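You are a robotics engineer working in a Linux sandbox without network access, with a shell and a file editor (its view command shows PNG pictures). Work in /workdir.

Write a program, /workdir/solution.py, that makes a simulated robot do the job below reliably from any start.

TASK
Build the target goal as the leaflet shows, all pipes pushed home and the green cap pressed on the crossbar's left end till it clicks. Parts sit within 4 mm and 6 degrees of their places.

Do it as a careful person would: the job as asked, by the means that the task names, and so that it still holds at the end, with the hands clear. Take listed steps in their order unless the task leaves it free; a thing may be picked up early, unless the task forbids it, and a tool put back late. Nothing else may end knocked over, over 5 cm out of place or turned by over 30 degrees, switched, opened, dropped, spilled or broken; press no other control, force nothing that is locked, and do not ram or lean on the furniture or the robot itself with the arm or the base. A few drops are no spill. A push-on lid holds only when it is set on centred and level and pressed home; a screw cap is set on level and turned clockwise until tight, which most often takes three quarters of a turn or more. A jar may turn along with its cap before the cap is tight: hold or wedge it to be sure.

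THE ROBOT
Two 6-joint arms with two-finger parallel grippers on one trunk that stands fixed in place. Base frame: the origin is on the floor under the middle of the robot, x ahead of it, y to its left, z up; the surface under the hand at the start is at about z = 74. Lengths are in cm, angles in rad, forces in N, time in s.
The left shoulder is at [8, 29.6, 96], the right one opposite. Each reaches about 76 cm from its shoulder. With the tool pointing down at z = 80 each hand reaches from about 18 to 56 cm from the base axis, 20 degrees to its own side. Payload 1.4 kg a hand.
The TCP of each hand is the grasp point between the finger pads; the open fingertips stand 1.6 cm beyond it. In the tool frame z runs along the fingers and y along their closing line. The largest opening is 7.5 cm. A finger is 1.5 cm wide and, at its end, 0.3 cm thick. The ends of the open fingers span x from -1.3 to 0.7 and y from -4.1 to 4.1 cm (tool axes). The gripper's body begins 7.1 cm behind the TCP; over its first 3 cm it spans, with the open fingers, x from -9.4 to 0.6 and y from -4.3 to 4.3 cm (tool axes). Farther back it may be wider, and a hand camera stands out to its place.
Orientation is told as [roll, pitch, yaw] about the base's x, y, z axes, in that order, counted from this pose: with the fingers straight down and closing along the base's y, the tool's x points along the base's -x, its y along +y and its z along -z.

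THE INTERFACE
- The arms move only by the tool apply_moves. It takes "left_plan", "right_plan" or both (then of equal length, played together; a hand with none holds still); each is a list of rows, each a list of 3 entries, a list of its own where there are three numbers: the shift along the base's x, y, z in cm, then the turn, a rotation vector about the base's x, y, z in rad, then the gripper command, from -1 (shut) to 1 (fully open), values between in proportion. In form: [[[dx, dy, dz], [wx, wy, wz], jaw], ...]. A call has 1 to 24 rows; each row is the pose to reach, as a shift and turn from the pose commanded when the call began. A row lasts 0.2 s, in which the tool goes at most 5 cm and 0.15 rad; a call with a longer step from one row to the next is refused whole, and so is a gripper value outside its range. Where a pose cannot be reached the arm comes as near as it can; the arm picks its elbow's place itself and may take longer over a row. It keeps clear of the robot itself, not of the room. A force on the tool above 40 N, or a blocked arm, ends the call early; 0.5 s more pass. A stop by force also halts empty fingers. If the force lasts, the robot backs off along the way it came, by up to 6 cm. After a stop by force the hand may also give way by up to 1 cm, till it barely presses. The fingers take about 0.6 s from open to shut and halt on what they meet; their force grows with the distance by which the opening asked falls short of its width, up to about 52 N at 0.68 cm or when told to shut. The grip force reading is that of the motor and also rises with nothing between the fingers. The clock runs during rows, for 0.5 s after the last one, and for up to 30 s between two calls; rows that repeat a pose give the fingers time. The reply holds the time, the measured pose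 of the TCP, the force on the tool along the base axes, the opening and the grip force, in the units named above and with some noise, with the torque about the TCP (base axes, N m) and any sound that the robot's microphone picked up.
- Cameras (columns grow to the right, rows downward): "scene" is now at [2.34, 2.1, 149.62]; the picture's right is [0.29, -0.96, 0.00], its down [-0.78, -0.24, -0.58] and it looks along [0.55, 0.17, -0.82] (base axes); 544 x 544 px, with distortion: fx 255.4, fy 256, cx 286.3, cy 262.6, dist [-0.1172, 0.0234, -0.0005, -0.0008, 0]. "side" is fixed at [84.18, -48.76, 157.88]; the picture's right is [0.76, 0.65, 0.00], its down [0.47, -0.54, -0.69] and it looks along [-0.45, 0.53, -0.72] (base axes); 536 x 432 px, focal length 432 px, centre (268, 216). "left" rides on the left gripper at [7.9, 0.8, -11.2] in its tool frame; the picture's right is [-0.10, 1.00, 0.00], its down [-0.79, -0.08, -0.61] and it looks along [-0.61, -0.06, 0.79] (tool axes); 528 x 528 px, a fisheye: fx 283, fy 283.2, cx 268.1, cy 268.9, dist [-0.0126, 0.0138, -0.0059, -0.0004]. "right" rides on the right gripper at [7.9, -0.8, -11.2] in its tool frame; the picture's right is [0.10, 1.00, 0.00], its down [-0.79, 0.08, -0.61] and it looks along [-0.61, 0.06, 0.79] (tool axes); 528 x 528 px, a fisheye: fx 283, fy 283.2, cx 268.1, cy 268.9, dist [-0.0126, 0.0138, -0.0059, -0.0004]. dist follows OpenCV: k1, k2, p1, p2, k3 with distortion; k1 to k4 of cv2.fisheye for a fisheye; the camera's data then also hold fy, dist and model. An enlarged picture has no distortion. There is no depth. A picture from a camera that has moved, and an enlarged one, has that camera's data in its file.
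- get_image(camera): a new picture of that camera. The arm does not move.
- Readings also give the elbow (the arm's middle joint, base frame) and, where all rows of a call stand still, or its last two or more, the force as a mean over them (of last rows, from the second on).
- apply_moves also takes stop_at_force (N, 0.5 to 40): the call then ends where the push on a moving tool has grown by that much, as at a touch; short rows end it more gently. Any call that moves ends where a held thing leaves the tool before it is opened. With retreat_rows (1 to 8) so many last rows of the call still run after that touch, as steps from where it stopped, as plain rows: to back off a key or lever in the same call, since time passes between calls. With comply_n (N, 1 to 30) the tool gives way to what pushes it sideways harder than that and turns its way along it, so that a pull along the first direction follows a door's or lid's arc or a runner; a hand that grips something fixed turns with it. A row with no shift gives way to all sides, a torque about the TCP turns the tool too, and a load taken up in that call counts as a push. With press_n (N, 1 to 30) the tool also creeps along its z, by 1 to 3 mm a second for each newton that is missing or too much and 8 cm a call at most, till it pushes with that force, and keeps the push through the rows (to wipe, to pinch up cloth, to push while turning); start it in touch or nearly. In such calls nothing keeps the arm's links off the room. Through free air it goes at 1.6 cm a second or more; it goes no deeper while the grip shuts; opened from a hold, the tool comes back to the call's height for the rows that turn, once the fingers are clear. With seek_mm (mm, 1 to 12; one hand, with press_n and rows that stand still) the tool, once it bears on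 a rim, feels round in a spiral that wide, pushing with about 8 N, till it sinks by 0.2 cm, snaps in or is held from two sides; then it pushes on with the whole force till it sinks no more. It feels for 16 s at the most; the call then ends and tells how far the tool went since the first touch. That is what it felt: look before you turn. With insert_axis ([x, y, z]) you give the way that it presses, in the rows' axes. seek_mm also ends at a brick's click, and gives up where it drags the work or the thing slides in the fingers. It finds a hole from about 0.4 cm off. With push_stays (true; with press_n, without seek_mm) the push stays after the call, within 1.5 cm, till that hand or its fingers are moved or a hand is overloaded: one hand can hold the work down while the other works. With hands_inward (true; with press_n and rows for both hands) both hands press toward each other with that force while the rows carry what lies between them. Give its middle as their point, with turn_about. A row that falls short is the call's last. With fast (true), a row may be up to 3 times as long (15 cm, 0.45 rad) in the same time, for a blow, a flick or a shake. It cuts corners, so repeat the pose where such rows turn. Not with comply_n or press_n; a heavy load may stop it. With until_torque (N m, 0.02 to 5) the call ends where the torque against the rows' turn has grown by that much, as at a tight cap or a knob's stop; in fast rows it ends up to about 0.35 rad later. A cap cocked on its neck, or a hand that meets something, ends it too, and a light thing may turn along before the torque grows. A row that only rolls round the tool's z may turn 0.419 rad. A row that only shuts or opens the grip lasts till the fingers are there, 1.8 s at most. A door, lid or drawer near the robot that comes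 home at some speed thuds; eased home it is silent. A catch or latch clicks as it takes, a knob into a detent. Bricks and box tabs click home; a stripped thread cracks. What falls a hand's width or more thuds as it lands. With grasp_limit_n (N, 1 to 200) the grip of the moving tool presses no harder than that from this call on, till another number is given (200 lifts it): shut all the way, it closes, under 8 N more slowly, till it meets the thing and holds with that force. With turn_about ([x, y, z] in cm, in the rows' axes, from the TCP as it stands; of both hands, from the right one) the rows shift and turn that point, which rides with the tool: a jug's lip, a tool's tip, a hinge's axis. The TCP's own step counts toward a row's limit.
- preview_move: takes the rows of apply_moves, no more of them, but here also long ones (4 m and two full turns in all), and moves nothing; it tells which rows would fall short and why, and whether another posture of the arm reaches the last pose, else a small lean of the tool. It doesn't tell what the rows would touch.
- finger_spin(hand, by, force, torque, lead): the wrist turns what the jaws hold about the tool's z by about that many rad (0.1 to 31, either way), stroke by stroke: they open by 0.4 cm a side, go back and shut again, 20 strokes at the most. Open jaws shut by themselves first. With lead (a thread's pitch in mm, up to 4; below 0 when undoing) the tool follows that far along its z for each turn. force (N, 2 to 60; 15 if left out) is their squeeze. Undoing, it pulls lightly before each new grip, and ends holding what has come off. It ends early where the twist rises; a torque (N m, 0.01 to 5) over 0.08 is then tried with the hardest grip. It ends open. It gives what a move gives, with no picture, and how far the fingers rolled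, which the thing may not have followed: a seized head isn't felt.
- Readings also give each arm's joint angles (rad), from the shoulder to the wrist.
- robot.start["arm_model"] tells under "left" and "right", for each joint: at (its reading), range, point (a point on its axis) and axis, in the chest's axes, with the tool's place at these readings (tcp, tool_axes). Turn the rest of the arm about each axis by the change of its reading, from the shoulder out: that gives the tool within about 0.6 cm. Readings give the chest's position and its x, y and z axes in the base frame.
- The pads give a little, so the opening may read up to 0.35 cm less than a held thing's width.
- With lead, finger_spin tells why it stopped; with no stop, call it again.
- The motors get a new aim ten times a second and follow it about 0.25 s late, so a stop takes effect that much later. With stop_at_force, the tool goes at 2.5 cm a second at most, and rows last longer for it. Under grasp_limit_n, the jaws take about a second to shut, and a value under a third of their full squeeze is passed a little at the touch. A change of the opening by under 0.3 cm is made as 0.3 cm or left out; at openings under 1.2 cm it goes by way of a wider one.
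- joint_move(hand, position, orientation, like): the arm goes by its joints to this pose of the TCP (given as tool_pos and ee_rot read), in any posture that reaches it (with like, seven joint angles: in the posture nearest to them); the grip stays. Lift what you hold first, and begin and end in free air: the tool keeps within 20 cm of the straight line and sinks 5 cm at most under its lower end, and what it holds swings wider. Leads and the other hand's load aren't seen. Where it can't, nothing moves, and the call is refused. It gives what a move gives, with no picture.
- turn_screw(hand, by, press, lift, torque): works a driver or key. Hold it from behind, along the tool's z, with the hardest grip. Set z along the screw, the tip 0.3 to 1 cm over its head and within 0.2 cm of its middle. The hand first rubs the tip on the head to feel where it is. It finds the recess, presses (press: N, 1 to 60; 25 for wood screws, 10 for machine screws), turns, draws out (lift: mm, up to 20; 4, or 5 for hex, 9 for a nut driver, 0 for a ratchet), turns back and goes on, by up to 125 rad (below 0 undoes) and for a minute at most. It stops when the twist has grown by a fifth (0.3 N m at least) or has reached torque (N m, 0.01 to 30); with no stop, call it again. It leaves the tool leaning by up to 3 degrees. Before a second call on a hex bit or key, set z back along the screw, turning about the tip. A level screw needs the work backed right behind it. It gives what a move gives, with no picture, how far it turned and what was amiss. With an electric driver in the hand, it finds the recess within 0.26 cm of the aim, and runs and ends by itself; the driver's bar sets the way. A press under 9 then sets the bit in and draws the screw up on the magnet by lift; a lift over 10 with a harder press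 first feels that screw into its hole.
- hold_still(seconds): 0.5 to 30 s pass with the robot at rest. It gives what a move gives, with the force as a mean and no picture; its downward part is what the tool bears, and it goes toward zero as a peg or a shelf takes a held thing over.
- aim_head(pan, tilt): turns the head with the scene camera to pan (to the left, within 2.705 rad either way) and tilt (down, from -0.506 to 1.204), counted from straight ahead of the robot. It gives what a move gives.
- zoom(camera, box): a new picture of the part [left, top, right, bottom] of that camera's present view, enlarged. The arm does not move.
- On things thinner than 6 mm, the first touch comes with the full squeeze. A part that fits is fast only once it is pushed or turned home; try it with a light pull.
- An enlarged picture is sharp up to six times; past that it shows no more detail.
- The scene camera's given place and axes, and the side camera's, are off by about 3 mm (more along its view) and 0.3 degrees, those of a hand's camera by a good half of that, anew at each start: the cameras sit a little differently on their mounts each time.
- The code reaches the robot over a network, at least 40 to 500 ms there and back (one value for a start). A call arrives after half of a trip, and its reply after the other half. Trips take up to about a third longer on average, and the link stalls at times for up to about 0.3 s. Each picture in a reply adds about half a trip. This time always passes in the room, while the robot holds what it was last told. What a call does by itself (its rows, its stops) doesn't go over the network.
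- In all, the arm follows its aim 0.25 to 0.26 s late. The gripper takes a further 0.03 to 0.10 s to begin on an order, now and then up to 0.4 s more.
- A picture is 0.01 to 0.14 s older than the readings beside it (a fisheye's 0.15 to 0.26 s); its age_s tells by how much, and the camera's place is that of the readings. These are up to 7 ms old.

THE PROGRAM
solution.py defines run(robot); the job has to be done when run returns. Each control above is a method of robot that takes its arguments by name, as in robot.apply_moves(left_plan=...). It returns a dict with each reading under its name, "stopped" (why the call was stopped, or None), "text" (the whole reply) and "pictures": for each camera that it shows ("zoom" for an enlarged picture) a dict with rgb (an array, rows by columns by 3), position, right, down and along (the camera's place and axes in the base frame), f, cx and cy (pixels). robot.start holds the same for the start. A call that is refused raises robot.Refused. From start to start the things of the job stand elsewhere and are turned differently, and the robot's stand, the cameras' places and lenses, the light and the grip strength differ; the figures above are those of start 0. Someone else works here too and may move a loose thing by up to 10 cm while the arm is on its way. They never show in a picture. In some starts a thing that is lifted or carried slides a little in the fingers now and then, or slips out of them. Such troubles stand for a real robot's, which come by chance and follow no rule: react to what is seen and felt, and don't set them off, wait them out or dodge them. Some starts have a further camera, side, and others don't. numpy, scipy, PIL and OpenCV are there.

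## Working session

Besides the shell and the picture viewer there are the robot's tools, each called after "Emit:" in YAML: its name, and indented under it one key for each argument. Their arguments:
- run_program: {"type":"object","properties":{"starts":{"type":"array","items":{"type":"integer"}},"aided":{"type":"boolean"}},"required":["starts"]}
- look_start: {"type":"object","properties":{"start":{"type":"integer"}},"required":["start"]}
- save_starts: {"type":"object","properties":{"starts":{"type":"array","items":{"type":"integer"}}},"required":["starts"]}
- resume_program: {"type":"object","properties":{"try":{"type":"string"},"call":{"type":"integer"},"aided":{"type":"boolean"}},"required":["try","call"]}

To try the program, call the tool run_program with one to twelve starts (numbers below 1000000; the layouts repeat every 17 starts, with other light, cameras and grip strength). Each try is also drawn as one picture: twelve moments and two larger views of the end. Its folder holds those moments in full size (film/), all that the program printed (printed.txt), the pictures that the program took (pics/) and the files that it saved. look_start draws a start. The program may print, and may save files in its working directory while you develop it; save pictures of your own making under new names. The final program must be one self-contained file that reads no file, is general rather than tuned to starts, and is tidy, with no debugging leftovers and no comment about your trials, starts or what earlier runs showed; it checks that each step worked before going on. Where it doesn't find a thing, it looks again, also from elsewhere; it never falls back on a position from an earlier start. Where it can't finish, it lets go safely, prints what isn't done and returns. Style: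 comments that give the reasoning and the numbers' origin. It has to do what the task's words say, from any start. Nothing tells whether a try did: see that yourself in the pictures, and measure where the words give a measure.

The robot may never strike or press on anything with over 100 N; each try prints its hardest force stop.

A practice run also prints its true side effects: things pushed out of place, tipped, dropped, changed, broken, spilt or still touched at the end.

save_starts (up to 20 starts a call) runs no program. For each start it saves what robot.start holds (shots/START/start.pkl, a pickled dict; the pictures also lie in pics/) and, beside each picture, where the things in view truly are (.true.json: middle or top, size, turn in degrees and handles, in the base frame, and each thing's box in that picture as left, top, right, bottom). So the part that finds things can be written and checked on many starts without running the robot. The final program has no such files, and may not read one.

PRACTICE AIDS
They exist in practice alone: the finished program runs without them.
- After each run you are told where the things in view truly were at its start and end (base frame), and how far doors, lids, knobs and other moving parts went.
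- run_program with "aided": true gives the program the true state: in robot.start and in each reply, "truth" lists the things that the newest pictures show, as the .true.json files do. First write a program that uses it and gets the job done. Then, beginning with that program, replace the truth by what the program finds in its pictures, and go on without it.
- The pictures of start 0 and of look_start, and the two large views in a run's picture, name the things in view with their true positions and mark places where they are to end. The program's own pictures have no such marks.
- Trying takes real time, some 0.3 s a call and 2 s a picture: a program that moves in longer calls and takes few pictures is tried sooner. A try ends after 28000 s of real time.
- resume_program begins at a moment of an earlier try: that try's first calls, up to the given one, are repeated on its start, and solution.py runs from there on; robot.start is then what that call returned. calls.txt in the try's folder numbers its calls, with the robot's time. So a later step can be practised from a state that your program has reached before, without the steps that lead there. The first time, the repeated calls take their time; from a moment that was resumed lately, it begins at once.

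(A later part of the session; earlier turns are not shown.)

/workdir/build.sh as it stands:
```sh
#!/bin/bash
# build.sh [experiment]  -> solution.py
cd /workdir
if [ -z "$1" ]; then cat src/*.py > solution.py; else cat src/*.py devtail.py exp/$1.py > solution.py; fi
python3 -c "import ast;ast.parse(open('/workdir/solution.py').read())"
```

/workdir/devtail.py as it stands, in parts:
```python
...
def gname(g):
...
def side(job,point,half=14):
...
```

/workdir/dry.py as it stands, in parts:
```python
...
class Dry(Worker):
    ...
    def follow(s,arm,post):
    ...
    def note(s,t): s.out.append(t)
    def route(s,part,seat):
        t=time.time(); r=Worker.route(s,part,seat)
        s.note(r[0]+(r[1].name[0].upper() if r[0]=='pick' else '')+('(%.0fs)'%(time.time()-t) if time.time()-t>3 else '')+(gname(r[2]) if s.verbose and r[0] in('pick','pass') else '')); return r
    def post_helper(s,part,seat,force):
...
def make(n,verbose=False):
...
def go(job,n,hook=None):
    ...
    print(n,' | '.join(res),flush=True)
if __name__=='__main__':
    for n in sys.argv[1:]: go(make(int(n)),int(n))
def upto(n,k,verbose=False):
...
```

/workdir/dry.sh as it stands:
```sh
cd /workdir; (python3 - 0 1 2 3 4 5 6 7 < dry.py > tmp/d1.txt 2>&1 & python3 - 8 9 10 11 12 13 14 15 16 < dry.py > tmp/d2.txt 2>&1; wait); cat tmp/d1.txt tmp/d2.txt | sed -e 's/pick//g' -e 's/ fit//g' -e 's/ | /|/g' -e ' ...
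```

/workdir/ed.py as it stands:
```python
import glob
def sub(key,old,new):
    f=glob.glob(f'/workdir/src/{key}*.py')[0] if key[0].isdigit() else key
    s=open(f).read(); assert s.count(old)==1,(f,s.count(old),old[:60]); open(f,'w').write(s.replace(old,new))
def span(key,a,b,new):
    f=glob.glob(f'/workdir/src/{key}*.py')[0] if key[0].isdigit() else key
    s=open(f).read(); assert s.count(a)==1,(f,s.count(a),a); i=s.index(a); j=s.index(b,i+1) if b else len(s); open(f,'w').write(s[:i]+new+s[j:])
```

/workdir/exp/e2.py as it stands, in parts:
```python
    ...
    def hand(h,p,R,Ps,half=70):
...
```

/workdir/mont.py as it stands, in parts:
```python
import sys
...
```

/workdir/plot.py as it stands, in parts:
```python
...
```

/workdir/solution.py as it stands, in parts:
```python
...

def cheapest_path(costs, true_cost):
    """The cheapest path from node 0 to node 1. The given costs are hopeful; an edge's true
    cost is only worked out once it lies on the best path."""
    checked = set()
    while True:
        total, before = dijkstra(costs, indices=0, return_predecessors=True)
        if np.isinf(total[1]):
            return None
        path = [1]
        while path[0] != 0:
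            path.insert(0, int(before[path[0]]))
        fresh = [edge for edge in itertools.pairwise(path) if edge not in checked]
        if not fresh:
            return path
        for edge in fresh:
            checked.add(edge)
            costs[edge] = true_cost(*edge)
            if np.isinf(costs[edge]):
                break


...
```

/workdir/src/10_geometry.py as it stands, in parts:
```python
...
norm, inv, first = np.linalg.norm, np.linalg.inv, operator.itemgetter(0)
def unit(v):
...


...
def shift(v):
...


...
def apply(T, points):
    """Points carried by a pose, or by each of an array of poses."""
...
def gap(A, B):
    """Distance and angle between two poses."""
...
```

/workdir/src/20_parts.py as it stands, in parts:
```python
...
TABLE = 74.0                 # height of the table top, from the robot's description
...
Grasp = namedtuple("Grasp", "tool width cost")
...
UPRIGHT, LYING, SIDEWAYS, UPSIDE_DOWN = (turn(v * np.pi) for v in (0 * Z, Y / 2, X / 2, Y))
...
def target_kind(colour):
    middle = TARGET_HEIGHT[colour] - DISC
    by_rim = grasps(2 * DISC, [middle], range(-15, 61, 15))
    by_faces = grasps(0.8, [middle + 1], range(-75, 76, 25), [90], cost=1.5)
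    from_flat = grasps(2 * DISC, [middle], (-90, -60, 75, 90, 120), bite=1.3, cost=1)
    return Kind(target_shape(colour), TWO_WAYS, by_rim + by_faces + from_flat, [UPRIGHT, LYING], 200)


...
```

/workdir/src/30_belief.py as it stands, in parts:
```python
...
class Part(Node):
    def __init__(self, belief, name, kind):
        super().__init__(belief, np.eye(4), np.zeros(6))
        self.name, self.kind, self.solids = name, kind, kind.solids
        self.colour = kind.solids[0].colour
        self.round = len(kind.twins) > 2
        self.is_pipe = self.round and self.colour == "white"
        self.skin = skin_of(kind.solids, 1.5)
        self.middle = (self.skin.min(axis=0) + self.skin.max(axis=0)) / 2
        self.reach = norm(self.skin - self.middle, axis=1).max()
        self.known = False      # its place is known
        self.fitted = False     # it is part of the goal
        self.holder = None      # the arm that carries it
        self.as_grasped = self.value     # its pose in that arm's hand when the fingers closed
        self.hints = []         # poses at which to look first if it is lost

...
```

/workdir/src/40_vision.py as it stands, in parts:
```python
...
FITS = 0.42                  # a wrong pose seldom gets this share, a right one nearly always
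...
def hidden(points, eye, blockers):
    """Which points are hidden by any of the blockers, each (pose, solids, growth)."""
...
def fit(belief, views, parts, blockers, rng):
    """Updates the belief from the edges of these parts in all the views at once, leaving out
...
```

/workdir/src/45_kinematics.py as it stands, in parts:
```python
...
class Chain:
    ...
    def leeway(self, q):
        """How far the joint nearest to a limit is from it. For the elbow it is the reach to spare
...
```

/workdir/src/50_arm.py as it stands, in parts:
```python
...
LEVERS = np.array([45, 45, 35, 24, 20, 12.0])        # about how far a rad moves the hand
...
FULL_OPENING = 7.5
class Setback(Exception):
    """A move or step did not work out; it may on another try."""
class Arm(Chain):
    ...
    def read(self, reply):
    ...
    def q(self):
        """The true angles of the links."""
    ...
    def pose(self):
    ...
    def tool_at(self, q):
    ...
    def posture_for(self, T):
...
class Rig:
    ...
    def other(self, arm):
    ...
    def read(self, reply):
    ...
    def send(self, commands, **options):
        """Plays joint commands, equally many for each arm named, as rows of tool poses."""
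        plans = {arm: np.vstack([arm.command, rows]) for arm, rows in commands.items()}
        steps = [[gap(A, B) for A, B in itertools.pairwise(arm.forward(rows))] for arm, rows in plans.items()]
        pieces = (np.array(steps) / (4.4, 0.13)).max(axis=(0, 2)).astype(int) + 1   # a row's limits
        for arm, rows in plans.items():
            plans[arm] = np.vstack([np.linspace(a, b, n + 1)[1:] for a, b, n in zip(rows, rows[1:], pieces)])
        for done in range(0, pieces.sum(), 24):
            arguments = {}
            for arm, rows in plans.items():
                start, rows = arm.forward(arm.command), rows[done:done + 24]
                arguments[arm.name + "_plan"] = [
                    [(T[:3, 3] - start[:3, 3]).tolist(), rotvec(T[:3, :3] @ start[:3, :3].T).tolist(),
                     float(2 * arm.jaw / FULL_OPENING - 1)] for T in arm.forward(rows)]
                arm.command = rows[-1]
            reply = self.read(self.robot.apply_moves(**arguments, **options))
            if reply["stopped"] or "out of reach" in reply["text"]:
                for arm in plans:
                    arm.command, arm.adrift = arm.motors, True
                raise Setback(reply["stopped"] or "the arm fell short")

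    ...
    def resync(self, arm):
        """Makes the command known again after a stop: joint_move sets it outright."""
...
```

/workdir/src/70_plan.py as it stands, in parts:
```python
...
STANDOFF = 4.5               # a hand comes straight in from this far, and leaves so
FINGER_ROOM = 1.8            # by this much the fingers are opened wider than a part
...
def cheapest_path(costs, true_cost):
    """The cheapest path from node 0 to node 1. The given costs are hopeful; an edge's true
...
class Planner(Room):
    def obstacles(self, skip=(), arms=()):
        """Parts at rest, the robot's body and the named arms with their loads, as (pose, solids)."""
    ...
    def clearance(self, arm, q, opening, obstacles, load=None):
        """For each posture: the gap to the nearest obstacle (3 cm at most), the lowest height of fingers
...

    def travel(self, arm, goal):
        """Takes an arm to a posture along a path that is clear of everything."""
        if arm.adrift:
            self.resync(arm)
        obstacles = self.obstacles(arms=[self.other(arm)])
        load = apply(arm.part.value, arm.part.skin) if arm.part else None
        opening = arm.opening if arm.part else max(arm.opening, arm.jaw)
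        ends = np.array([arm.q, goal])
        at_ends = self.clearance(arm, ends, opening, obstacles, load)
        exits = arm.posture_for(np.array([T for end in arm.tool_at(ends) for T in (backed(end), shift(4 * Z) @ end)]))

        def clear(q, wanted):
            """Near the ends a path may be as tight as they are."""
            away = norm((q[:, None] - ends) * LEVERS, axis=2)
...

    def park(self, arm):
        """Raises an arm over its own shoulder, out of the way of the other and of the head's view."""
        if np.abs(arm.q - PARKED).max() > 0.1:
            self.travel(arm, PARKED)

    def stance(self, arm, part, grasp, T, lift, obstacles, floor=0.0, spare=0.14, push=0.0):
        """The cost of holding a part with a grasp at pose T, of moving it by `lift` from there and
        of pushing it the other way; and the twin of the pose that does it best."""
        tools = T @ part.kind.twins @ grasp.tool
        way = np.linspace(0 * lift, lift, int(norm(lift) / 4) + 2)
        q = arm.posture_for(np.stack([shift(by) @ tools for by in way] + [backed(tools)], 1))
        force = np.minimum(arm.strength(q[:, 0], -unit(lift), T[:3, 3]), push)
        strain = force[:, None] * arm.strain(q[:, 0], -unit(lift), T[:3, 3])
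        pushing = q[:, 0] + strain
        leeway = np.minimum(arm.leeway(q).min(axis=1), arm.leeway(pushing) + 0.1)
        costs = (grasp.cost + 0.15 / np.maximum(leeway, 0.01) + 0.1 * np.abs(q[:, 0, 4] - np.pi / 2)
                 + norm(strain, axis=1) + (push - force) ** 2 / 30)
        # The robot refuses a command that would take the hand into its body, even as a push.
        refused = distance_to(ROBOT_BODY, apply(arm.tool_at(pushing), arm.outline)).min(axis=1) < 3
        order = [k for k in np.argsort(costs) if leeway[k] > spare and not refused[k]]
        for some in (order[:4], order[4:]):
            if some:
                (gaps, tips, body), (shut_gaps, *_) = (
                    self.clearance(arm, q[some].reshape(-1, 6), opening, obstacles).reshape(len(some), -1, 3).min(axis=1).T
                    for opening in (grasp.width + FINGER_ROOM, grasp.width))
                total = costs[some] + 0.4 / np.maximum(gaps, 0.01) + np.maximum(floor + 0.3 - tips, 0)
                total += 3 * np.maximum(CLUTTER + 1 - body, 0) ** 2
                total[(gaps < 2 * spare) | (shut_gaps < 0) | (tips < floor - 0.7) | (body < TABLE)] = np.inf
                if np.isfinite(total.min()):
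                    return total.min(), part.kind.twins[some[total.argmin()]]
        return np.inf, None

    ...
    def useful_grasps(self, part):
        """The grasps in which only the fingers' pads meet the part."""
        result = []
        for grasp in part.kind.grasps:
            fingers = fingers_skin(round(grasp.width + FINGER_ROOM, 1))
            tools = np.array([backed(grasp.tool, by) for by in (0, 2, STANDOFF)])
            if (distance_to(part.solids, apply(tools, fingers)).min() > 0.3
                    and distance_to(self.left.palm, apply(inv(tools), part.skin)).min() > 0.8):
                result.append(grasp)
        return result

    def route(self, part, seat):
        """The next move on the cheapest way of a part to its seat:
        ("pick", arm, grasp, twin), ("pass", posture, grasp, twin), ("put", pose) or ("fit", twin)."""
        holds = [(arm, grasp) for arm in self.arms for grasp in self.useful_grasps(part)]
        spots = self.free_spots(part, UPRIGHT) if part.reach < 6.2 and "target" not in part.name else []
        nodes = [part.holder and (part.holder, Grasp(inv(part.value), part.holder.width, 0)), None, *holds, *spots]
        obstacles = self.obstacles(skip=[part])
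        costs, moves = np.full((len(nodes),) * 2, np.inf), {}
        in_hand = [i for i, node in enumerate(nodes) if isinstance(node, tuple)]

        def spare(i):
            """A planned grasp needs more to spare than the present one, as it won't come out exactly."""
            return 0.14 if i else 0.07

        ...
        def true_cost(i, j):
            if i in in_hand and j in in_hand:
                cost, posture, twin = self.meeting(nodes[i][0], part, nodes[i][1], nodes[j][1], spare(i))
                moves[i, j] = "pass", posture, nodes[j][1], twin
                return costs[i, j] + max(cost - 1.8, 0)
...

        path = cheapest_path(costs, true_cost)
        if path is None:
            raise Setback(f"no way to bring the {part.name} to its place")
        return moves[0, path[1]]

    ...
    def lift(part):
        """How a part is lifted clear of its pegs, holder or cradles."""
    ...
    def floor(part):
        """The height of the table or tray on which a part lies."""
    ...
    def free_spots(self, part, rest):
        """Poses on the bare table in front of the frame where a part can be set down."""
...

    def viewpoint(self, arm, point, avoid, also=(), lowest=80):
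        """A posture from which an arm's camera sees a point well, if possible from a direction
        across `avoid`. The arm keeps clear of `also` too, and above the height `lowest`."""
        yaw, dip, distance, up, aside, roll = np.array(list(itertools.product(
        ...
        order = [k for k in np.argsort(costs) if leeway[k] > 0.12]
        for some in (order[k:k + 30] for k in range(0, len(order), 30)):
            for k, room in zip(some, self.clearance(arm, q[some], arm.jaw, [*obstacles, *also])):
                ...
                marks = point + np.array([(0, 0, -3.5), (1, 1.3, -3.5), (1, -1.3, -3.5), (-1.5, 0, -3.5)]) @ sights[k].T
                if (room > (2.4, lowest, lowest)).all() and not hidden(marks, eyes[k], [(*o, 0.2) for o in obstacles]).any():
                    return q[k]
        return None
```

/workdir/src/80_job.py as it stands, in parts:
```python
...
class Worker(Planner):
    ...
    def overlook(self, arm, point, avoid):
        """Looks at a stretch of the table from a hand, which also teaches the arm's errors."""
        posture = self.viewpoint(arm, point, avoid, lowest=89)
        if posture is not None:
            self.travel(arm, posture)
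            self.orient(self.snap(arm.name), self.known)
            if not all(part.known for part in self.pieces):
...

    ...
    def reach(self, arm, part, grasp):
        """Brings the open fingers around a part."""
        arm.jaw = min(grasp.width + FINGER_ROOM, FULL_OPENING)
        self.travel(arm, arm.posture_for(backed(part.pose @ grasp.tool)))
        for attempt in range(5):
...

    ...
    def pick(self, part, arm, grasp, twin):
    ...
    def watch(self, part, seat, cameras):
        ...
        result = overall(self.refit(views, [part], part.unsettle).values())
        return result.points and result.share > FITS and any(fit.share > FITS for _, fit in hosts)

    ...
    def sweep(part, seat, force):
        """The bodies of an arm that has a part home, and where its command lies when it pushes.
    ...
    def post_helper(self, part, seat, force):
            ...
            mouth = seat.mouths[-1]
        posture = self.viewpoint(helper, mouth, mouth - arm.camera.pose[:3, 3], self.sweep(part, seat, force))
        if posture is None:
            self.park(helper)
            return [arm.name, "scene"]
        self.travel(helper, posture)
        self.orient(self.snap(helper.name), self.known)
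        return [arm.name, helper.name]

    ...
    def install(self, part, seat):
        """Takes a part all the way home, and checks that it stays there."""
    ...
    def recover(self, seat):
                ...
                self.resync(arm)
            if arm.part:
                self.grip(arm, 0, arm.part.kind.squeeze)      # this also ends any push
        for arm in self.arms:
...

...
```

```bash
cd /workdir && python3 - <<'E'
from ed import *
sub('80','any(fit.share > FITS for _, fit in hosts)','any(seen.share > FITS for _, seen in hosts)')
E
time bash dry.sh
```

```text
Still running in the background as job /tmp/bash_jobs.1000/1c2a850e61db (pid 5629).
```

```bash
cat /tmp/bash_jobs.1000/1c2a850e61db/stdout /tmp/bash_jobs.1000/1c2a850e61db/stderr
```

```text
0 0s:L 33/70 44/65|sL> 23N|nR|bL|bR 23N|yL|o!!!! no way to bring the orange target to its place|bR 32/57|lL 32/66 33/65(22s)|lL 27N|pL|pL|tL|tL|cL>|gR> NO74/65 GAP[3.0, 3.0, 3.0] lee0.80/0.22
1 0s:L 33/64|sL>|nR|bR 23N|bR|yR|oR|bR 24/58|lL 27N|lL 27N|pL|pL|tR|tR|cR|gR>> put L NO66/53 GAP[3.0, 3.0, 3.0] lee0.19/0.27
2 0s:L 25/59|sL|nR|bR|bR|yR 33/77|oR|bR 33/58|lL>|lL 24N|pL|pL|tR|tR|cL>|gR> NO64/69 GAP[3.0, 3.0, 3.0] lee0.92/0.18
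3 0s:R|sL>|nR|bR|bR|yR 33/71|oR|bR 25/52|lL|lR 33/59|pL|pR|tR|tR|cR|gR> NO69/66 GAP[3.0, 3.0, 3.0] lee0.80/0.17
4 0s:L|sR 33/64(3s) 33/63|nR|bR|bR|yR|oR|bR 25/52|lR 25N|lL>|pL|pL|tR|tR|cR|gR> NO65/60 27N GAP[3.0, 3.0, 3.0] lee0.92/0.14
5 0s:L|sL 27N|nR|bR|bR|yR 33/78|oR 33/85|bR 33/84|lL>|lL>|pL|pL|tR(16s)(7s)|tR put R|cR|gR> NO61/60 GAP[3.0, 3.0, 3.0] lee0.56/0.22
6 0s:L|sL>|nR>|bR 26N|bR|yR 33/85|oR|bR 24/53|lL 27N|lL 25N|pL|pL|tR put L|tR|cR|gR> NO67/61 27N GAP[3.0, 3.0, 3.0] lee0.83/0.17
7 0s:L> 18N|sL> 33/54 27N|nR|bR put L 22N|bR 26N|yR|oR|bR 25/54 24/54|lL 33/57|lR !!!! no clear path for the left arm|pL|pL put R|tR put L 26N|tR|cR|gR> NO74/57 27N GAP[3.0, 3.0, 0.0] lee0.89/0.24
8 0s:L|sL>|nR|bR 26N|bR|yR|oR 32/79|bR 25/51|lL 33/68|lR 33/56|pL|pL|tR|tR|cR|gR> NO67/75 GAP[3.0, 3.0, 3.0] lee0.73/0.16
9 0s:L> 22N|sL>|nR|bR put L 26N|bR|yR 33/87|oR|bR 24/55|lL|lR 33/67(10s) 33/52(18s)|pL|pL|tR put L|tR|cR|gR> NO72/58 26N GAP[3.0, 3.0, 1.7] lee1.04/0.29
10 0s:L|sL>|nR|bR 26N|bR|yR|oR 33/78|bR 25/51|lL 33/65|lR 33/55|pL|pL|tR|tR|cL>|gR> NO67/62 27N GAP[3.0, 3.0, 3.0] lee1.02/0.16
11 0s:L|sL>|nR>|bR 26N|bR|yR 33/80|oR|bR 24/52|lL 33/63|lL>|pL|pL|tR|tR|cR|gR put L NO66/61 GAP[3.0, 3.0, 3.0] lee0.16/0.15
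12 0s:L|sL>|nR|bL 33/73|bR|yL>>|oR 33/64|bR 25/54|lL|lL|pL|pL|tL|tR|cL>|gR> NO77/80 GAP[3.0, 3.0, 3.0] lee0.40/0.43
13 0s:L|sL>|nR|bR|bR|yR 32/83|oR|bR 32/55|lL>|lL 24N|pL|pL|tR|tR|cR|gR put L NO66/61 GAP[3.0, 3.0, 3.0] lee0.16/0.31
14 0s:L !!!! no clear path for the right arm|sL>|nR|bL|bR(23s)|yR 32/80|oR 33/67|bR 33/58|lL 44/65|lL|pL|pL|tL 26N|tR|cL>|gR> NO70/84 GAP[3.0, 3.0, 3.0] lee0.55/0.34
15 0s:L 33/56|sR 33/54|nR|bR 26N|bR|yR 33/84|oR|bR 25/57|lL 27N|lL 24N|pL|pL|tL|tR put R|cL>|gR>>>>>>> !!!! no grasp of the green cap suits its place
16 0s:L> 22N|sL>|nR|bR put L 26N|bR put R|yR|oR|bR 25/55|lL|lR 33/67(14s)|pL|pL|tR put L|tR|cL>|gR> NO71/58 26N GAP[3.0, 3.0, 1.8] lee1.04/0.29

real	11m0.780s
user	17m17.831s
sys	0m1.085s
```

```bash
cd /workdir && cat > tmp/b3.py <<'E'
exec(open('dry.py').read().replace("if __name__=='__main__'","if 0"))
_t=Planner.travel
def tr(s,arm,goal):
    t=time.time(); q0=arm.q
    try: _t(s,arm,goal)
    finally:
        if time.time()-t>2:
            print('travel',arm.name,q0.round(2),goal.round(2),arm.tool_at(goal)[:3,3],'other',s.other(arm).q.round(2),s.other(arm).hand.pose[:3,3],'%.0fs'%(time.time()-t), s.clearance(arm,np.array([q0,goal]),arm.jaw,s.obstacles(arms=[s.other(arm)])).ravel())
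            print(s.clearance(arm,np.linspace(q0,goal,20),arm.jaw,s.obstacles(arms=[s.other(arm)])).T.round(1))
Planner.travel=tr
for n,k in eval(sys.argv[1]):
    job,part,seat=upto(n,k,True)
    try: job.install(part,seat)
    except Setback as e: print(e)
    print(n,k,job.out)
E
python3 - '[(14,0),(7,9)]' < tmp/b3.py & python3 - '[(0,6),(15,15)]' < tmp/b3.py; wait
```

```text
no way to bring the orange target to its place
0 6 []
travel left [-0.15 -0.6   1.2   1.2   1.57  0.  ] [ 0.95  0.42  2.15  0.05  1.52 -0.09] [28.601 -2.177 79.697] other [-0.15 -0.6   1.2   1.2   1.57  0.  ] [ 24.191 -32.756 131.653] 4s [  3.    130.728  93.613   2.883  78.098  83.701]
[[  3.    3.    3.    3.    3.    3.    3.    3.    3.    3.    3.    3.    3.    1.   -0.6  -0.1  -0.7  -0.9   0.4   2.9]
 [130.7 129.4 127.8 126.  123.9 121.5 119.  116.2 113.3 110.2 107.1 103.8 100.5  97.1  93.8  90.5  87.2  84.1  81.   78.1]
 [ 93.6  93.7  93.8  93.9  94.   94.1  94.1  94.2  94.2  94.2  94.3  94.3  94.3  94.3  94.2  93.7  91.1  88.5  86.   83.7]]
travel left [ 0.95  0.47  2.03  0.11  1.52 -0.08] [-0.15 -0.6   1.2   1.2   1.57  0.  ] [ 24.191  32.736 131.653] other [-0.15 -0.6   1.2   1.2   1.57  0.  ] [ 24.191 -32.756 131.653] 3s [  1.799  78.75   84.353   3.    130.728  93.613]
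[[  1.8  -0.6  -1.3  -0.6  -0.3   0.2   3.    3.    3.    3.    3.    3.    3.    3.    3.    3.    3.    3.    3.    3. ]
 [ 78.8  81.8  84.9  88.2  91.5  94.8  98.2 101.5 104.8 108.  111.1 114.1 116.9 119.5 122.  124.2 126.3 128.  129.5 130.7]
 [ 84.4  86.8  89.4  92.   94.2  94.2  94.2  94.3  94.3  94.3  94.3  94.2  94.2  94.1  94.1  94.   93.9  93.8  93.7  93.6]]
15 15 ['pickRat[0. 0. 2.] z[-0.3  0.  -1. ] x[-1.   0.   0.3] w2.8', 'put', 'pickLat[-0.5  0.   1.8] z[ 0.5  0.  -0.9] x[-0.9  0.  -0.5] w2.8', 'fit', 'NO67/62', 'GAP[3.0, 3.0, 3.0] lee0.16/0.16 zl[-0.1 -0.9 -0.5] zr[ 0.2  0.8 -0.5]']
travel right [-0.15 -0.6   1.2   1.2   1.57  0.  ] [ 1.13  1.35  0.87 -0.66  2.56 -1.22] [47.808 21.07  89.984] other [ 0.61  0.88  1.35  0.79  2.61 -1.71] [54.444 16.385 90.518] 96s [  3.    130.708  93.593   3.     83.879  85.225]
[[  3.    3.    3.    3.    3.    3.    3.    3.    3.    3.    3.    3.    3.    3.   -0.7  -6.3  -4.8  -1.7   0.8   3. ]
 [130.7 131.3 131.5 131.3 130.8 129.9 128.6 126.9 124.8 122.2 119.3 116.1 112.6 109.  105.1 101.   96.8  92.6  88.2  83.9]
 [ 93.6  93.8  94.   94.1  94.2  94.2  94.3  94.2  94.2  94.1  93.9  93.7  93.5  93.3  93.   92.7  92.4  92.   89.4  85.2]]
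no clear path for the right arm
14 0 ['pickLat[-0.1  0.   6.7] z[-0.9  0.  -0.5] x[-0.5  0.   0.9] w2.1', 'fit']
7 9 ['pickRat[-0.1  0.   8.7] z[-0.9  0.  -0.5] x[-0.5  0.   0.9] w2.1', 'fit', '33/67', '33/52']
```

```bash
cd /workdir && python3 - <<'E'
from ed import *
span('70','    def travel(self, arm, goal):','    def park(self','''    def path(self, arm, goal, effort=4):
        """Postures, a row apart, that take an arm to a posture and are clear of everything."""
        obstacles = self.obstacles(arms=[self.other(arm)])
        load = apply(arm.part.value, arm.part.skin) if arm.part else None
        opening = arm.opening if arm.part else max(arm.opening, arm.jaw)
        ends = np.array([arm.q, goal])
        at_ends = self.clearance(arm, ends, opening, obstacles, load)
        # The likely ways out from either end: backward, up, toward the shoulder or to its side.
        exits = arm.posture_for(np.array([
            shift(by) @ T for T in arm.tool_at(ends) for home in [unit((arm.base - T[:3, 3]) * (1, 1, 0))]
            for by in (-STANDOFF * T[:3, 2], 4 * Z, 14 * Z, 24 * Z, 14 * home + 2 * Z, 15 * arm.side * Y + 2 * Z)]))

        def clear(q, wanted):
            """Near the ends a path may be as tight as they are."""
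            away = norm((q[:, None] - ends) * LEVERS, axis=2)
            needed = np.minimum((at_ends - 0.25 + min(wanted[0], 1) / 10 * away[..., None]).min(axis=1), wanted)
            return np.all(self.clearance(arm, q, opening, obstacles, load) >= needed, axis=1)

        # More and more random postures are tried as waypoints, with less and less room asked for.
        for count, wanted in ((0, (2.5, 81, 81)), (50, (2.2, 81, 80)), (120, (1.0, 79, 78)), (200, (0.2, 78, 77)))[:effort]:
            shares = np.clip(self.rng.uniform(-0.25, 1.25, (count, 1)), 0, 1)
            # Leaning the shoulder back or stretching the elbow lifts the hand.
            stray = self.rng.normal((0, -0.15, -0.1, 0.1, 0, 0), (0.25, 0.25, 0.3, 0.35, 0.3, 0.4), (count, 6))
            nodes = ends[0] + shares * (ends[1] - ends[0]) + stray * self.rng.uniform(0.1, 1.3, (count, 1))
            nodes = np.vstack([ends, exits, nodes])
            nodes = nodes[(arm.leeway(nodes) > 0.04) & clear(nodes, wanted) | (np.arange(len(nodes)) < 2)]
            lengths = norm((nodes[:, None] - nodes) * LEVERS, axis=2) + 1

            def true_length(i, j):
                line = np.linspace(nodes[i], nodes[j], int(lengths[i, j] / 1.5) + 2)
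                return lengths[i, j] if all(clear(q, wanted).all() for q in (line[1::4], line)) else np.inf

            if path := cheapest_path(lengths, true_length):
                marks = np.r_[0, np.cumsum(lengths[path[:-1], path[1:]])]
                shares = np.linspace(0, 1, int(marks[-1] / 3.2) + 4)[1:]
                eased = marks[-1] * (shares - 0.7 * np.sin(2 * np.pi * shares) / (2 * np.pi))
                eased = np.sort(np.r_[eased, marks[1:-1]])
                return np.array([np.interp(eased, marks, q) for q in nodes[path].T]).T
        return None

    def travel(self, arm, goal):
        postures = self.path(arm, goal)
        if postures is None:
            raise Setback(f"no clear path for the {arm.name} arm")
        self.follow(arm, postures)

''')
sub('70','''    def viewpoint(self, arm, point, avoid, also=(), lowest=80):
        """A posture from which an arm's camera sees a point well, if possible from a direction
        across `avoid`. The arm keeps clear of `also` too, and above the height `lowest`."""''','''    def face(self, arm, point, avoid, also=(), lowest=80):
        """Takes an arm to where its camera sees a point well, if possible from a direction across
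        `avoid`, clear of `also` too and above the height `lowest`. Tells whether it could."""''')
sub('70','''        for some in (order[k:k + 30] for k in range(0, len(order), 30)):''','''        cut_off = []
        for some in (order[k:k + 30] for k in range(0, len(order), 30)):''')
sub('70','''                if (room > (2.4, lowest, lowest)).all() and not hidden(marks, eyes[k], [(*o, 0.2) for o in obstacles]).any():
                    return q[k]
        return None
''','''                if (len(cut_off) > 4 or any(norm(eyes[k] - eye) < 12 for eye in cut_off) or (room < (2.4, lowest, lowest)).any()
                        or hidden(marks, eyes[k], [(*obstacle, 0.2) for obstacle in obstacles]).any()):
                    continue
                postures = self.path(arm, q[k], effort=2)
                if postures is not None:
                    self.follow(arm, postures)
                    return True
                cut_off.append(eyes[k])
        return False
''')
sub('80','''        posture = self.viewpoint(arm, point, avoid, lowest=89)
        if posture is not None:
            self.travel(arm, posture)
''','''        if self.face(arm, point, avoid, lowest=89):
''')
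sub('80','''        posture = self.viewpoint(helper, mouth, mouth - arm.camera.pose[:3, 3], self.sweep(part, seat, force))
        if posture is None:
            self.park(helper)
            return [arm.name, "scene"]
        self.travel(helper, posture)
''','''        if not self.face(helper, mouth, mouth - arm.camera.pose[:3, 3], self.sweep(part, seat, force)):
            self.park(helper)
            return [arm.name, "scene"]
''')
sub('50','''        plans = {arm: np.vstack([arm.command, rows])''','''        for arm in commands:
            if arm.adrift:
                self.resync(arm)
        plans = {arm: np.vstack([arm.command, rows])''')
sub('80','''            if arm.adrift:
                self.resync(arm)
            if arm.part:
''','''            if arm.part:
''')
sub('70','''.min(axis=1) < 3
''','''.min(axis=1) < 2 + 7 * spare
''')
sub('70','(shut_gaps < 0)','(shut_gaps < 2 * spare - 0.28)')
E
sed -i 's/^_t=Planner.travel/_t=Planner.path/; s/def tr(s,arm,goal):/def tr(s,arm,goal,**k):/; s/try: _t(s,arm,goal)/try: return _t(s,arm,goal,**k)/; s/^Planner.travel=tr/Planner.path=tr/' tmp/b3.py
python3 - '[(14,0),(0,8),(9,9),(14,4)]' < tmp/b3.py & python3 - <<'E'
exec(open('dry.py').read().replace("if __name__=='__main__'","if 0"))
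job,part,seat=upto(0,6,True)
print(part.centre,seat.pose[:3,3])
ob=job.obstacles(skip=[part])
for arm in job.arms:
  for g in job.useful_grasps(part):
    r=[job.stance(arm,part,g,part.pose,job.lift(part),ob,job.floor(part),sp)[0] for sp in(.07,.02)]+[job.stance(arm,part,g,seat.pose,seat.lift,ob,0,sp,seat.force)[0] for sp in(.14,.1,.07,.03)]
    if np.isfinite(r).any(): print(arm.name,gname(g),np.array(r))
E
wait
```

```text
[ 34.8   -21.5    78.395] [54.495  3.682 74.35 ]
left at[-0.2  0.   4.9] z[ 0.5  0.  -0.9] x[-0.9  0.  -0.5] w5.4 [  inf   inf 1.085 1.085 1.085 1.085]
left at[-0.1  0.   4.9] z[ 0.7  0.  -0.7] x[-0.7  0.  -0.7] w5.4 [  inf   inf 0.699 0.699 0.699 0.699]
left at[-0.1  0.   4.8] z[ 0.9  0.  -0.5] x[-0.5  0.  -0.9] w5.4 [   inf    inf 16.906 16.906 16.906 16.906]
left at[-0.  -0.2  6.1] z[-0.  -0.4 -0.9] x[-0.  -0.9  0.4] w0.8 [  inf   inf   inf   inf   inf 5.148]
left at[-0.  -0.1  5.8] z[ 0.   0.8 -0.6] x[-0.  -0.6 -0.8] w0.8 [2.052 2.052   inf   inf   inf   inf]
right at[-0.2  0.   5.1] z[-0.3  0.  -1. ] x[-1.   0.   0.3] w5.4 [0.674 0.674   inf   inf   inf   inf]
right at[-0.2  0.   5. ] z[ 0.  0. -1.] x[-1.  0.  0.] w5.4 [0.407 0.407   inf   inf   inf   inf]
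right at[-0.2  0.   4.9] z[ 0.3  0.  -1. ] x[-1.   0.  -0.3] w5.4 [0.401 0.401   inf   inf   inf   inf]
right at[-0.2  0.   4.9] z[ 0.5  0.  -0.9] x[-0.9  0.  -0.5] w5.4 [0.707 0.707   inf   inf 2.5   2.5  ]
right at[-0.1  0.   4.9] z[ 0.7  0.  -0.7] x[-0.7  0.  -0.7] w5.4 [  inf   inf 0.696 0.696 0.696 0.696]
right at[-0.1  0.   4.8] z[ 0.9  0.  -0.5] x[-0.5  0.  -0.9] w5.4 [   inf    inf 16.511 16.511 16.511 16.511]
right at[-0.  -0.1  6.2] z[-0.  -0.8 -0.6] x[-0.  -0.6  0.8] w0.8 [2.641 2.641   inf   inf 6.433 6.433]
right at[-0.  -0.2  6.1] z[-0.  -0.4 -0.9] x[-0.  -0.9  0.4] w0.8 [2.009 2.009   inf   inf   inf   inf]
right at[-0.  -0.2  6. ] z[ 0.  0. -1.] x[-0. -1.  0.] w0.8 [1.878 1.878   inf   inf   inf   inf]
right at[-0.  -0.2  5.9] z[ 0.   0.4 -0.9] x[-0.  -0.9 -0.4] w0.8 [2.003 2.003   inf   inf   inf   inf]
right at[-0.  -0.1  5.8] z[ 0.   0.8 -0.6] x[-0.  -0.6 -0.8] w0.8 [2.592 2.592   inf 4.705 4.705 4.705]
14 0 ['pickLat[-0.1  0.   6.7] z[-0.9  0.  -0.5] x[-0.5  0.   0.9] w2.1', 'fit', '33/64']
0 8 ['pickLat[-0.1  0.   8.7] z[-0.9  0.  -0.5] x[-0.5  0.   0.9] w2.1', 'fit', '33/66', '43/63']
9 9 ['pickRat[-0.1  0.   8.7] z[-0.9  0.  -0.5] x[-0.5  0.   0.9] w2.1', 'fit', '33/67', 'NO85/26']
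14 4 ['pickRat[0. 0. 2.] z[-0.3  0.  -1. ] x[-1.   0.   0.3] w2.8', 'fit', '19/87', '24/83']
```

```bash
cd /workdir && python3 - <<'E'
from ed import *
sub('70','''    def route(self, part, seat):
        """The next move on the cheapest way of a part to its seat:''','''    def route(self, part, seat, margin=0.14):
        """The next move on the cheapest way of a part to its seat:''')
sub('70','return 0.14 if i else 0.07','return margin if i else margin / 2')
sub('70','''        if path is None:
            raise Setback(f"no way to bring the {part.name} to its place")
        return moves[0, path[1]]''','''        if path:
            return moves[0, path[1]]
        if margin < 0.1:
            raise Setback(f"no way to bring the {part.name} to its place")
        return self.route(part, seat, 0.05)''')
sub('70','(shut_gaps < 2 * spare - 0.28)','(shut_gaps < spare - 0.14)')
sub('20','[middle], range(-15, 61, 15))','[middle], (-15, 0, 15, 30, 37, 45, 52))')
sub('dry.py','def route(s,part,seat):','def route(s,part,seat,*a):')
sub('dry.py','r=Worker.route(s,part,seat)\n','r=Worker.route(s,part,seat,*a)\n        if a: s.note("TIGHT"); return r\n')
E
time bash dry.sh
```

```text
0 0s:L 33/70 44/65|sL> 23N|nR|bL|bR 23N|yL|oR 33/68|bR 25/57|lL 32/66 33/65|lL 27N|pL|pL|tL|tL|cL>|gR> NO74/65 GAP[3.0, 3.0, 3.0] lee0.80/0.22
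1 0s:L 33/64|sL>|nR|bR 23N|bR|yR|oR|bR 24/58|lL 27N|lL 27N|pL|pL|tR|tR|cR|gR>> put L NO66/53 GAP[3.0, 3.0, 3.0] lee0.19/0.27
2 0s:L 25/59|sL|nR|bR|bR|yR 33/78|oR|bR 33/58|lL>|lL 24N|pL|pL|tR|tR|cL>|gR> NO64/69 GAP[3.0, 3.0, 3.0] lee0.92/0.18
3 0s:R|sL>|nR|bR|bR|yR 33/73|oR|bR 25/52|lL|lR 33/59|pL|pR|tR|tR|cR|gR> NO69/66 GAP[3.0, 3.0, 3.0] lee0.80/0.17
4 0s:L|sR 33/64 33/63|nR|bR|bR|yR|oR|bR 25/52|lR 25N|lL>|pL|pL|tR|tR|cR|gR> NO66/60 27N GAP[3.0, 3.0, 3.0] lee0.92/0.14
5 0s:L|sL 27N|nR|bR|bR|yR 33/78|oR 33/85|bR 33/84|lL>|lL>|pL|pL|tR|tR put R|cR|gR> NO61/60 GAP[3.0, 3.0, 3.0] lee0.56/0.22
6 0s:L|sL>|nR>|bR 26N|bR|yR 33/83|oR|bR 24/53|lL 27N|lL 25N|pL|pL|tR put L|tR|cR|gR> NO67/61 27N GAP[3.0, 3.0, 3.0] lee0.83/0.17
7 0s:L> 18N|sL> 33/54 27N|nR|bR put L 22N|bR 26N|yR|oR|bR 25/54 24/54|lL 33/57|lR 32/69 43/55|pL|pL put R|tR put L 26N|tR|cR|gR> NO74/57 27N GAP[3.0, 3.0, -0.0] lee0.89/0.24
8 0s:L|sL>|nR|bR 26N|bR|yR|oR 32/79|bR 25/51|lL 33/68|lR 33/56|pL|pL|tR|tR|cR|gR> NO67/75 GAP[3.0, 3.0, 3.0] lee0.73/0.16
9 0s:L> 22N|sL>|nR|bR put L 26N|bR|yR 33/85|oR|bR 24/54|lL|lR 33/67 44/55|pL|pL|tR put L|tR|cR|gR> NO72/58 26N GAP[3.0, 3.0, 1.7] lee1.04/0.29
10 0s:L|sL>|nR|bR 26N|bR|yR|oR 33/78|bR 25/51|lL 33/65|lR 33/55|pL|pL|tR|tR|cL>|gR> NO67/62 27N GAP[3.0, 3.0, 3.0] lee1.02/0.16
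11 0s:L|sL>|nR>|bR 26N|bR|yR 33/82|oR|bR 25/52|lL 32/63|lL 22N|pL|pL|tR|tR|cR|gR put L NO66/61 GAP[3.0, 3.0, 3.0] lee0.16/0.16
12 0s:L|sL>|nR|bL 33/73|bR|yL>>|oR 33/64|bR|lL|lL|pL|pL|tL|tR|cL>|gR> NO77/80 GAP[3.0, 3.0, 3.0] lee0.40/0.43
13 0s:L|sL>|nR|bR|bR|yR 32/85|oR|bR 32/55|lL>|lL 24N|pL|pL|tR|tR|cR|gR put L NO66/61 GAP[3.0, 3.0, 3.0] lee0.16/0.31
14 0s:L 33/64|sL>|nR|bL|bR|yR 32/80|oR 33/67|bR 33/57|lL 44/65|lL|pL|pL|tL 26N|tR|cL>|gR> NO70/84 GAP[3.0, 3.0, 3.0] lee0.55/0.34
15 0s:L 33/56|sR 33/54|nR|bR 26N|bR|yR 33/84|oR|bR 25/57|lL 27N|lL 24N|pL|pL|tL|tR put R|cL>|gR>>>>>>> !!!! no grasp of the green cap suits its place
16 0s:L> 22N|sL>|nR|bR put L 26N|bR put R|yR 32/85|oR|bR 25/54|lL|lR 33/67|pL|pL|tR put L|tR|cL>|gR> NO71/58 26N GAP[3.0, 3.0, 1.8] lee1.04/0.29
real	5m48.792s
user	9m43.415s
sys	0m0.658s
```

```bash
cd /workdir && ./build.sh f1 && cp solution.py /tmp/sol_020.py && ONLY='(14,15)' python3 - <<'E'
exec(open('dry.py').read().replace("if __name__=='__main__'","if 0"))
_c=cheapest_path
def cheapest_path(costs,tc):
    p=_c(costs,tc)
    if tc.__name__=='true_cost' and p: print(p,[round(costs[e],2) for e in itertools.pairwise(p)],len(costs))
    return p
job=make(15,True); go(job,15)
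E
```

```text
15 14c:pickLat[-0.   0.  23.2] z[-1.  0. -0.] x[-0.  0.  1.] w2.1 passat[-0.1  0.  25.8] z[ 1.   0.  -0.3] x[-0.3  0.  -1. ] w2.1 fit 18/87 18/89 | 15g:pickRat[0. 0. 2.] z[-0.3  0.  -1. ] x[-1.   0.   0.3] w2.8 put pickLat[-0.5  0.   1.8] z[ 0.5  0.  -0.9] x[-0.9  0.  -0.5] w2.8 fit NO67/62 GAP[3.0, 3.0, 3.0] lee0.16/0.16 zl[-0.1 -0.9 -0.5] zr[ 0.2  0.8 -0.5]
```

```bash
cd /workdir && python3 - <<'E'
exec(open('dry.py').read().replace("if __name__=='__main__'","if 0"))
import dev
_c=dev.cheapest_path
ON=[0]
def cp(costs,tc):
    p=_c(costs,tc)
    if ON[0] and tc.__name__=='true_cost' and p: print(p,[round(costs[e],2) for e in itertools.pairwise(p)],len(costs))
    return p
dev.cheapest_path=cp
def hook(job,i,part,seat):
    ON[0]=i==15
    if ON[0]: print(job.free_spots(part,UPRIGHT)[0][:3,3],len(job.useful_grasps(part)))
job=make(15,True); go(job,15,hook)
E
```

```text
[30.  -4.6 74. ] 25
[0, 32, 52, 10, 1] [np.float64(0.52), np.float64(4.53), np.float64(1.49), np.float64(1.43)] 53
[0, 23, 35, 52, 10, 1] [np.float64(8.13), np.float64(5.06), np.float64(4.66), np.float64(1.49), np.float64(1.45)] 53
[0, 35, 52, 10, 1] [np.float64(5.06), np.float64(4.66), np.float64(1.49), np.float64(1.46)] 53
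[0, 23, 35, 52, 10, 1] [np.float64(7.56), np.float64(5.06), np.float64(4.66), np.float64(1.49), np.float64(1.46)] 53
[0, 35, 52, 10, 1] [np.float64(5.06), np.float64(4.66), np.float64(1.49), np.float64(1.46)] 53
[0, 23, 35, 52, 10, 1] [np.float64(7.56), np.float64(5.06), np.float64(4.66), np.float64(1.49), np.float64(1.46)] 53
[0, 35, 52, 10, 1] [np.float64(5.06), np.float64(4.66), np.float64(1.49), np.float64(1.46)] 53
[0, 23, 35, 52, 10, 1] [np.float64(7.56), np.float64(5.06), np.float64(4.66), np.float64(1.49), np.float64(1.46)] 53
15 0s:pickLat[-0.1  0.   6.7] z[-0.9  0.  -0.5] x[-0.5  0.   0.9] w2.1 fit 33/56 | 1s:pickRat[-0.1  0.   6.7] z[-0.9  0.  -0.5] x[-0.5  0.   0.9] w2.1 fit 33/54 | 2n:pickRat[ -0.1 -12.8   4.2] z[ 0.1  0.2 -1. ] x[-0.2 -0.9 -0.3] w2.9 fit 18/88 | 3b:pickRat[-0.9  0.   2.3] z[ 0.6  0.  -0.8] x[-0.8  0.  -0.6] w2.8 fit 19/89 26N | 4b:pickRat[-0.4  0.   1.9] z[ 0.3  0.  -1. ] x[-1.   0.  -0.3] w2.8 fit 19/89 | 5y:pickRat[-0.2  0.   4.9] z[ 0.5  0.  -0.9] x[-0.9  0.  -0.5] w5.4 fit 33/84 | 6o:pickRat[-0.  -0.2  6. ] z[ 0.  0. -1.] x[-0. -1.  0.] w0.8 fit 25/84 | 7b:pickRat[-0.2  0.   8.9] z[ 0.3  0.  -1. ] x[-1.   0.  -0.3] w5.4 fit 25/57 | 8l:pickLat[-0.1  0.   8.3] z[ 1.   0.  -0.3] x[-0.3  0.  -1. ] w2.1 fit 18/89 27N | 9l:pickLat[-0.1  0.   8.3] z[ 1.   0.  -0.3] x[-0.3  0.  -1. ] w2.1 fit 18/75 24N | 10p:pickLat[-0.2  0.   9.4] z[ 0.5  0.  -0.9] x[-0.9  0.  -0.5] w4.0 fit 18/84 | 11p:pickLat[-0.1  0.   7.4] z[ 0.7  0.  -0.7] x[-0.7  0.  -0.7] w4.0 fit 18/88 | 12t:pickLat[-0.  -0.1  3.7] z[ 0.   0.7 -0.7] x[-0.  -0.7 -0.7] w2.9 fit 18/83 | 13t:pickRat[-0.2  0.   3.8] z[-0.3  0.  -1. ] x[-1.   0.   0.3] w4.4 put pickRat[-0.  -0.2  3.8] z[ 0.   0.3 -1. ] x[-0.  -1.  -0.3] w2.9 fit 18/87 | 14c:pickLat[-0.   0.  23.2] z[-1.  0. -0.] x[-0.  0.  1.]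 w2.1 passat[-0.1  0.  25.8] z[ 1.   0.  -0.3] x[-0.3  0.  -1. ] w2.1 fit 18/87 18/87 | 15g:pickRat[0. 0. 2.] z[-0.3  0.  -1. ] x[-1.   0.   0.3] w2.8 passat[-0.3  0.   0.1] z[0.5 0.  0.9] x[ 0.9  0.  -0.5] w2.8 passat[-0.5  0.   1.8] z[ 0.5  0.  -0.9] x[-0.9  0.  -0.5] w2.8 passat[-0.3  0.   0.1] z[0.5 0.  0.9] x[ 0.9  0.  -0.5] w2.8 passat[-0.5  0.   1.8] z[ 0.5  0.  -0.9] x[-0.9  0.  -0.5] w2.8 passat[-0.3  0.   0.1] z[0.5 0.  0.9] x[ 0.9  0.  -0.5] w2.8 passat[-0.5  0.   1.8] z[ 0.5  0.  -0.9] x[-0.9  0.  -0.5] w2.8 passat[-0.3  0.   0.1] z[0.5 0.  0.9] x[ 0.9  0.  -0.5] w2.8 !!!! no grasp of the green cap suits its place
```

```bash
cd /workdir && python3 - <<'E'
exec(open('dry.py').read().replace("if __name__=='__main__'","if 0"))
class Stop(Exception): pass
def hook(job,i,part,seat):
    if i==15:
        r=job.route(part,seat); job.pick(part,*r[1:]); arm=r[1]; g=r[2]; h=Grasp(inv(part.value),g.width,0)
        print(gap(g.tool,h.tool),g.tool,h.tool,sep='\n')
        spot=job.free_spots(part,UPRIGHT)[0]; ob=job.obstacles(skip=[part])
        for x in(g,h):
            c,tw=job.stance(arm,part,x,spot,3*Z,ob,TABLE+.9,.07); print(c)
            if tw is not None: T=tw
            print(job.clearance(arm,arm.posture_for(spot@T@x.tool)[None],g.width+FINGER_ROOM,ob))
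        raise Stop
job=make(15,True)
try: go(job,15,hook)
except Stop: pass
E
```

```text
(np.float64(0.26435395867663075), np.float64(0.0008718577606412422))
[[-0.966  0.    -0.259  0.001]
 [ 0.     1.     0.     0.   ]
 [ 0.259  0.    -0.966  2.026]
 [ 0.     0.     0.     1.   ]]
[[-0.966  0.    -0.258  0.029]
 [ 0.     1.    -0.001 -0.   ]
 [ 0.258 -0.001 -0.966  1.763]
 [ 0.     0.     0.     1.   ]]
1.523606217432281
[[ 3.    74.377 79.951]]
inf
[[ 3.    74.113 79.692]]
```

```bash
cd /workdir && python3 - <<'E'
from ed import *
sub('70','(tips < floor - 0.7)','(tips < floor - 1.4 + 5 * spare)')
sub('70','''        """The grasps in which only the fingers' pads meet the part."""''','''        """The grasps in which only the fingers' pads meet the part. Those that have been tried on it
        cost more, so that no step goes wrong in the same way over and over."""''')
sub('70','''                result.append(grasp)
''','''                tries = sum(tool is grasp.tool for tool in part.tried)
                result.append(grasp._replace(cost=grasp.cost + tries ** 2))
''')
sub('30','''        self.hints = []  ''','''        self.tried = []         # the tool's poses in the grasps tried on it
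        self.hints = []  ''')
sub('80','''        arm.jaw = min(grasp.width + FINGER_ROOM, FULL_OPENING)
''','''        part.tried.append(grasp.tool)
        arm.jaw = min(grasp.width + FINGER_ROOM, FULL_OPENING)
''')
E
python3 - 15 < dry.py & ONLY='(0,3,15)' python3 - 7 1 < dry.py; wait; ./build.sh f1
```

```text
7 0s:pickL pass fit 19/85 18N | 3b:pickR put L 18/86 22N | 15g:pickR pass fit NO74/57 27N GAP[3.0, 3.0, 0.4] lee0.89/0.22 zl[ 0.5  0.  -0.9] zr[ 0.4  0.7 -0.6]
1 0s:L 33/64 | 3b:R 18/84 23N | 15g:pickR put L NO66/47 GAP[3.0, 3.0, 3.0] lee0.28/0.27 zl[ 0.5 -0.7 -0.4] zr[ 0.1  0.7 -0.7]
15 0s:L 33/56 | 1s:R 33/54 | 2n:R 18/88 | 3b:R 19/89 26N | 4b:R 19/89 | 5y:R 33/84 | 6o:R 25/84 | 7b:R 25/57 | 8l:L 18/89 27N | 9l:L 18/75 24N | 10p:L 18/84 | 11p:L 18/88 | 12t:L 18/83 | 13t:pickR put R 18/87 | 14c:pickL pass fit 18/87 18/87 | 15g:pickR put L NO68/62 GAP[3.0, 3.0, 3.0] lee0.16/0.33 zl[-0.1 -0.9 -0.5] zr[ 0.5  0.6 -0.6]
```

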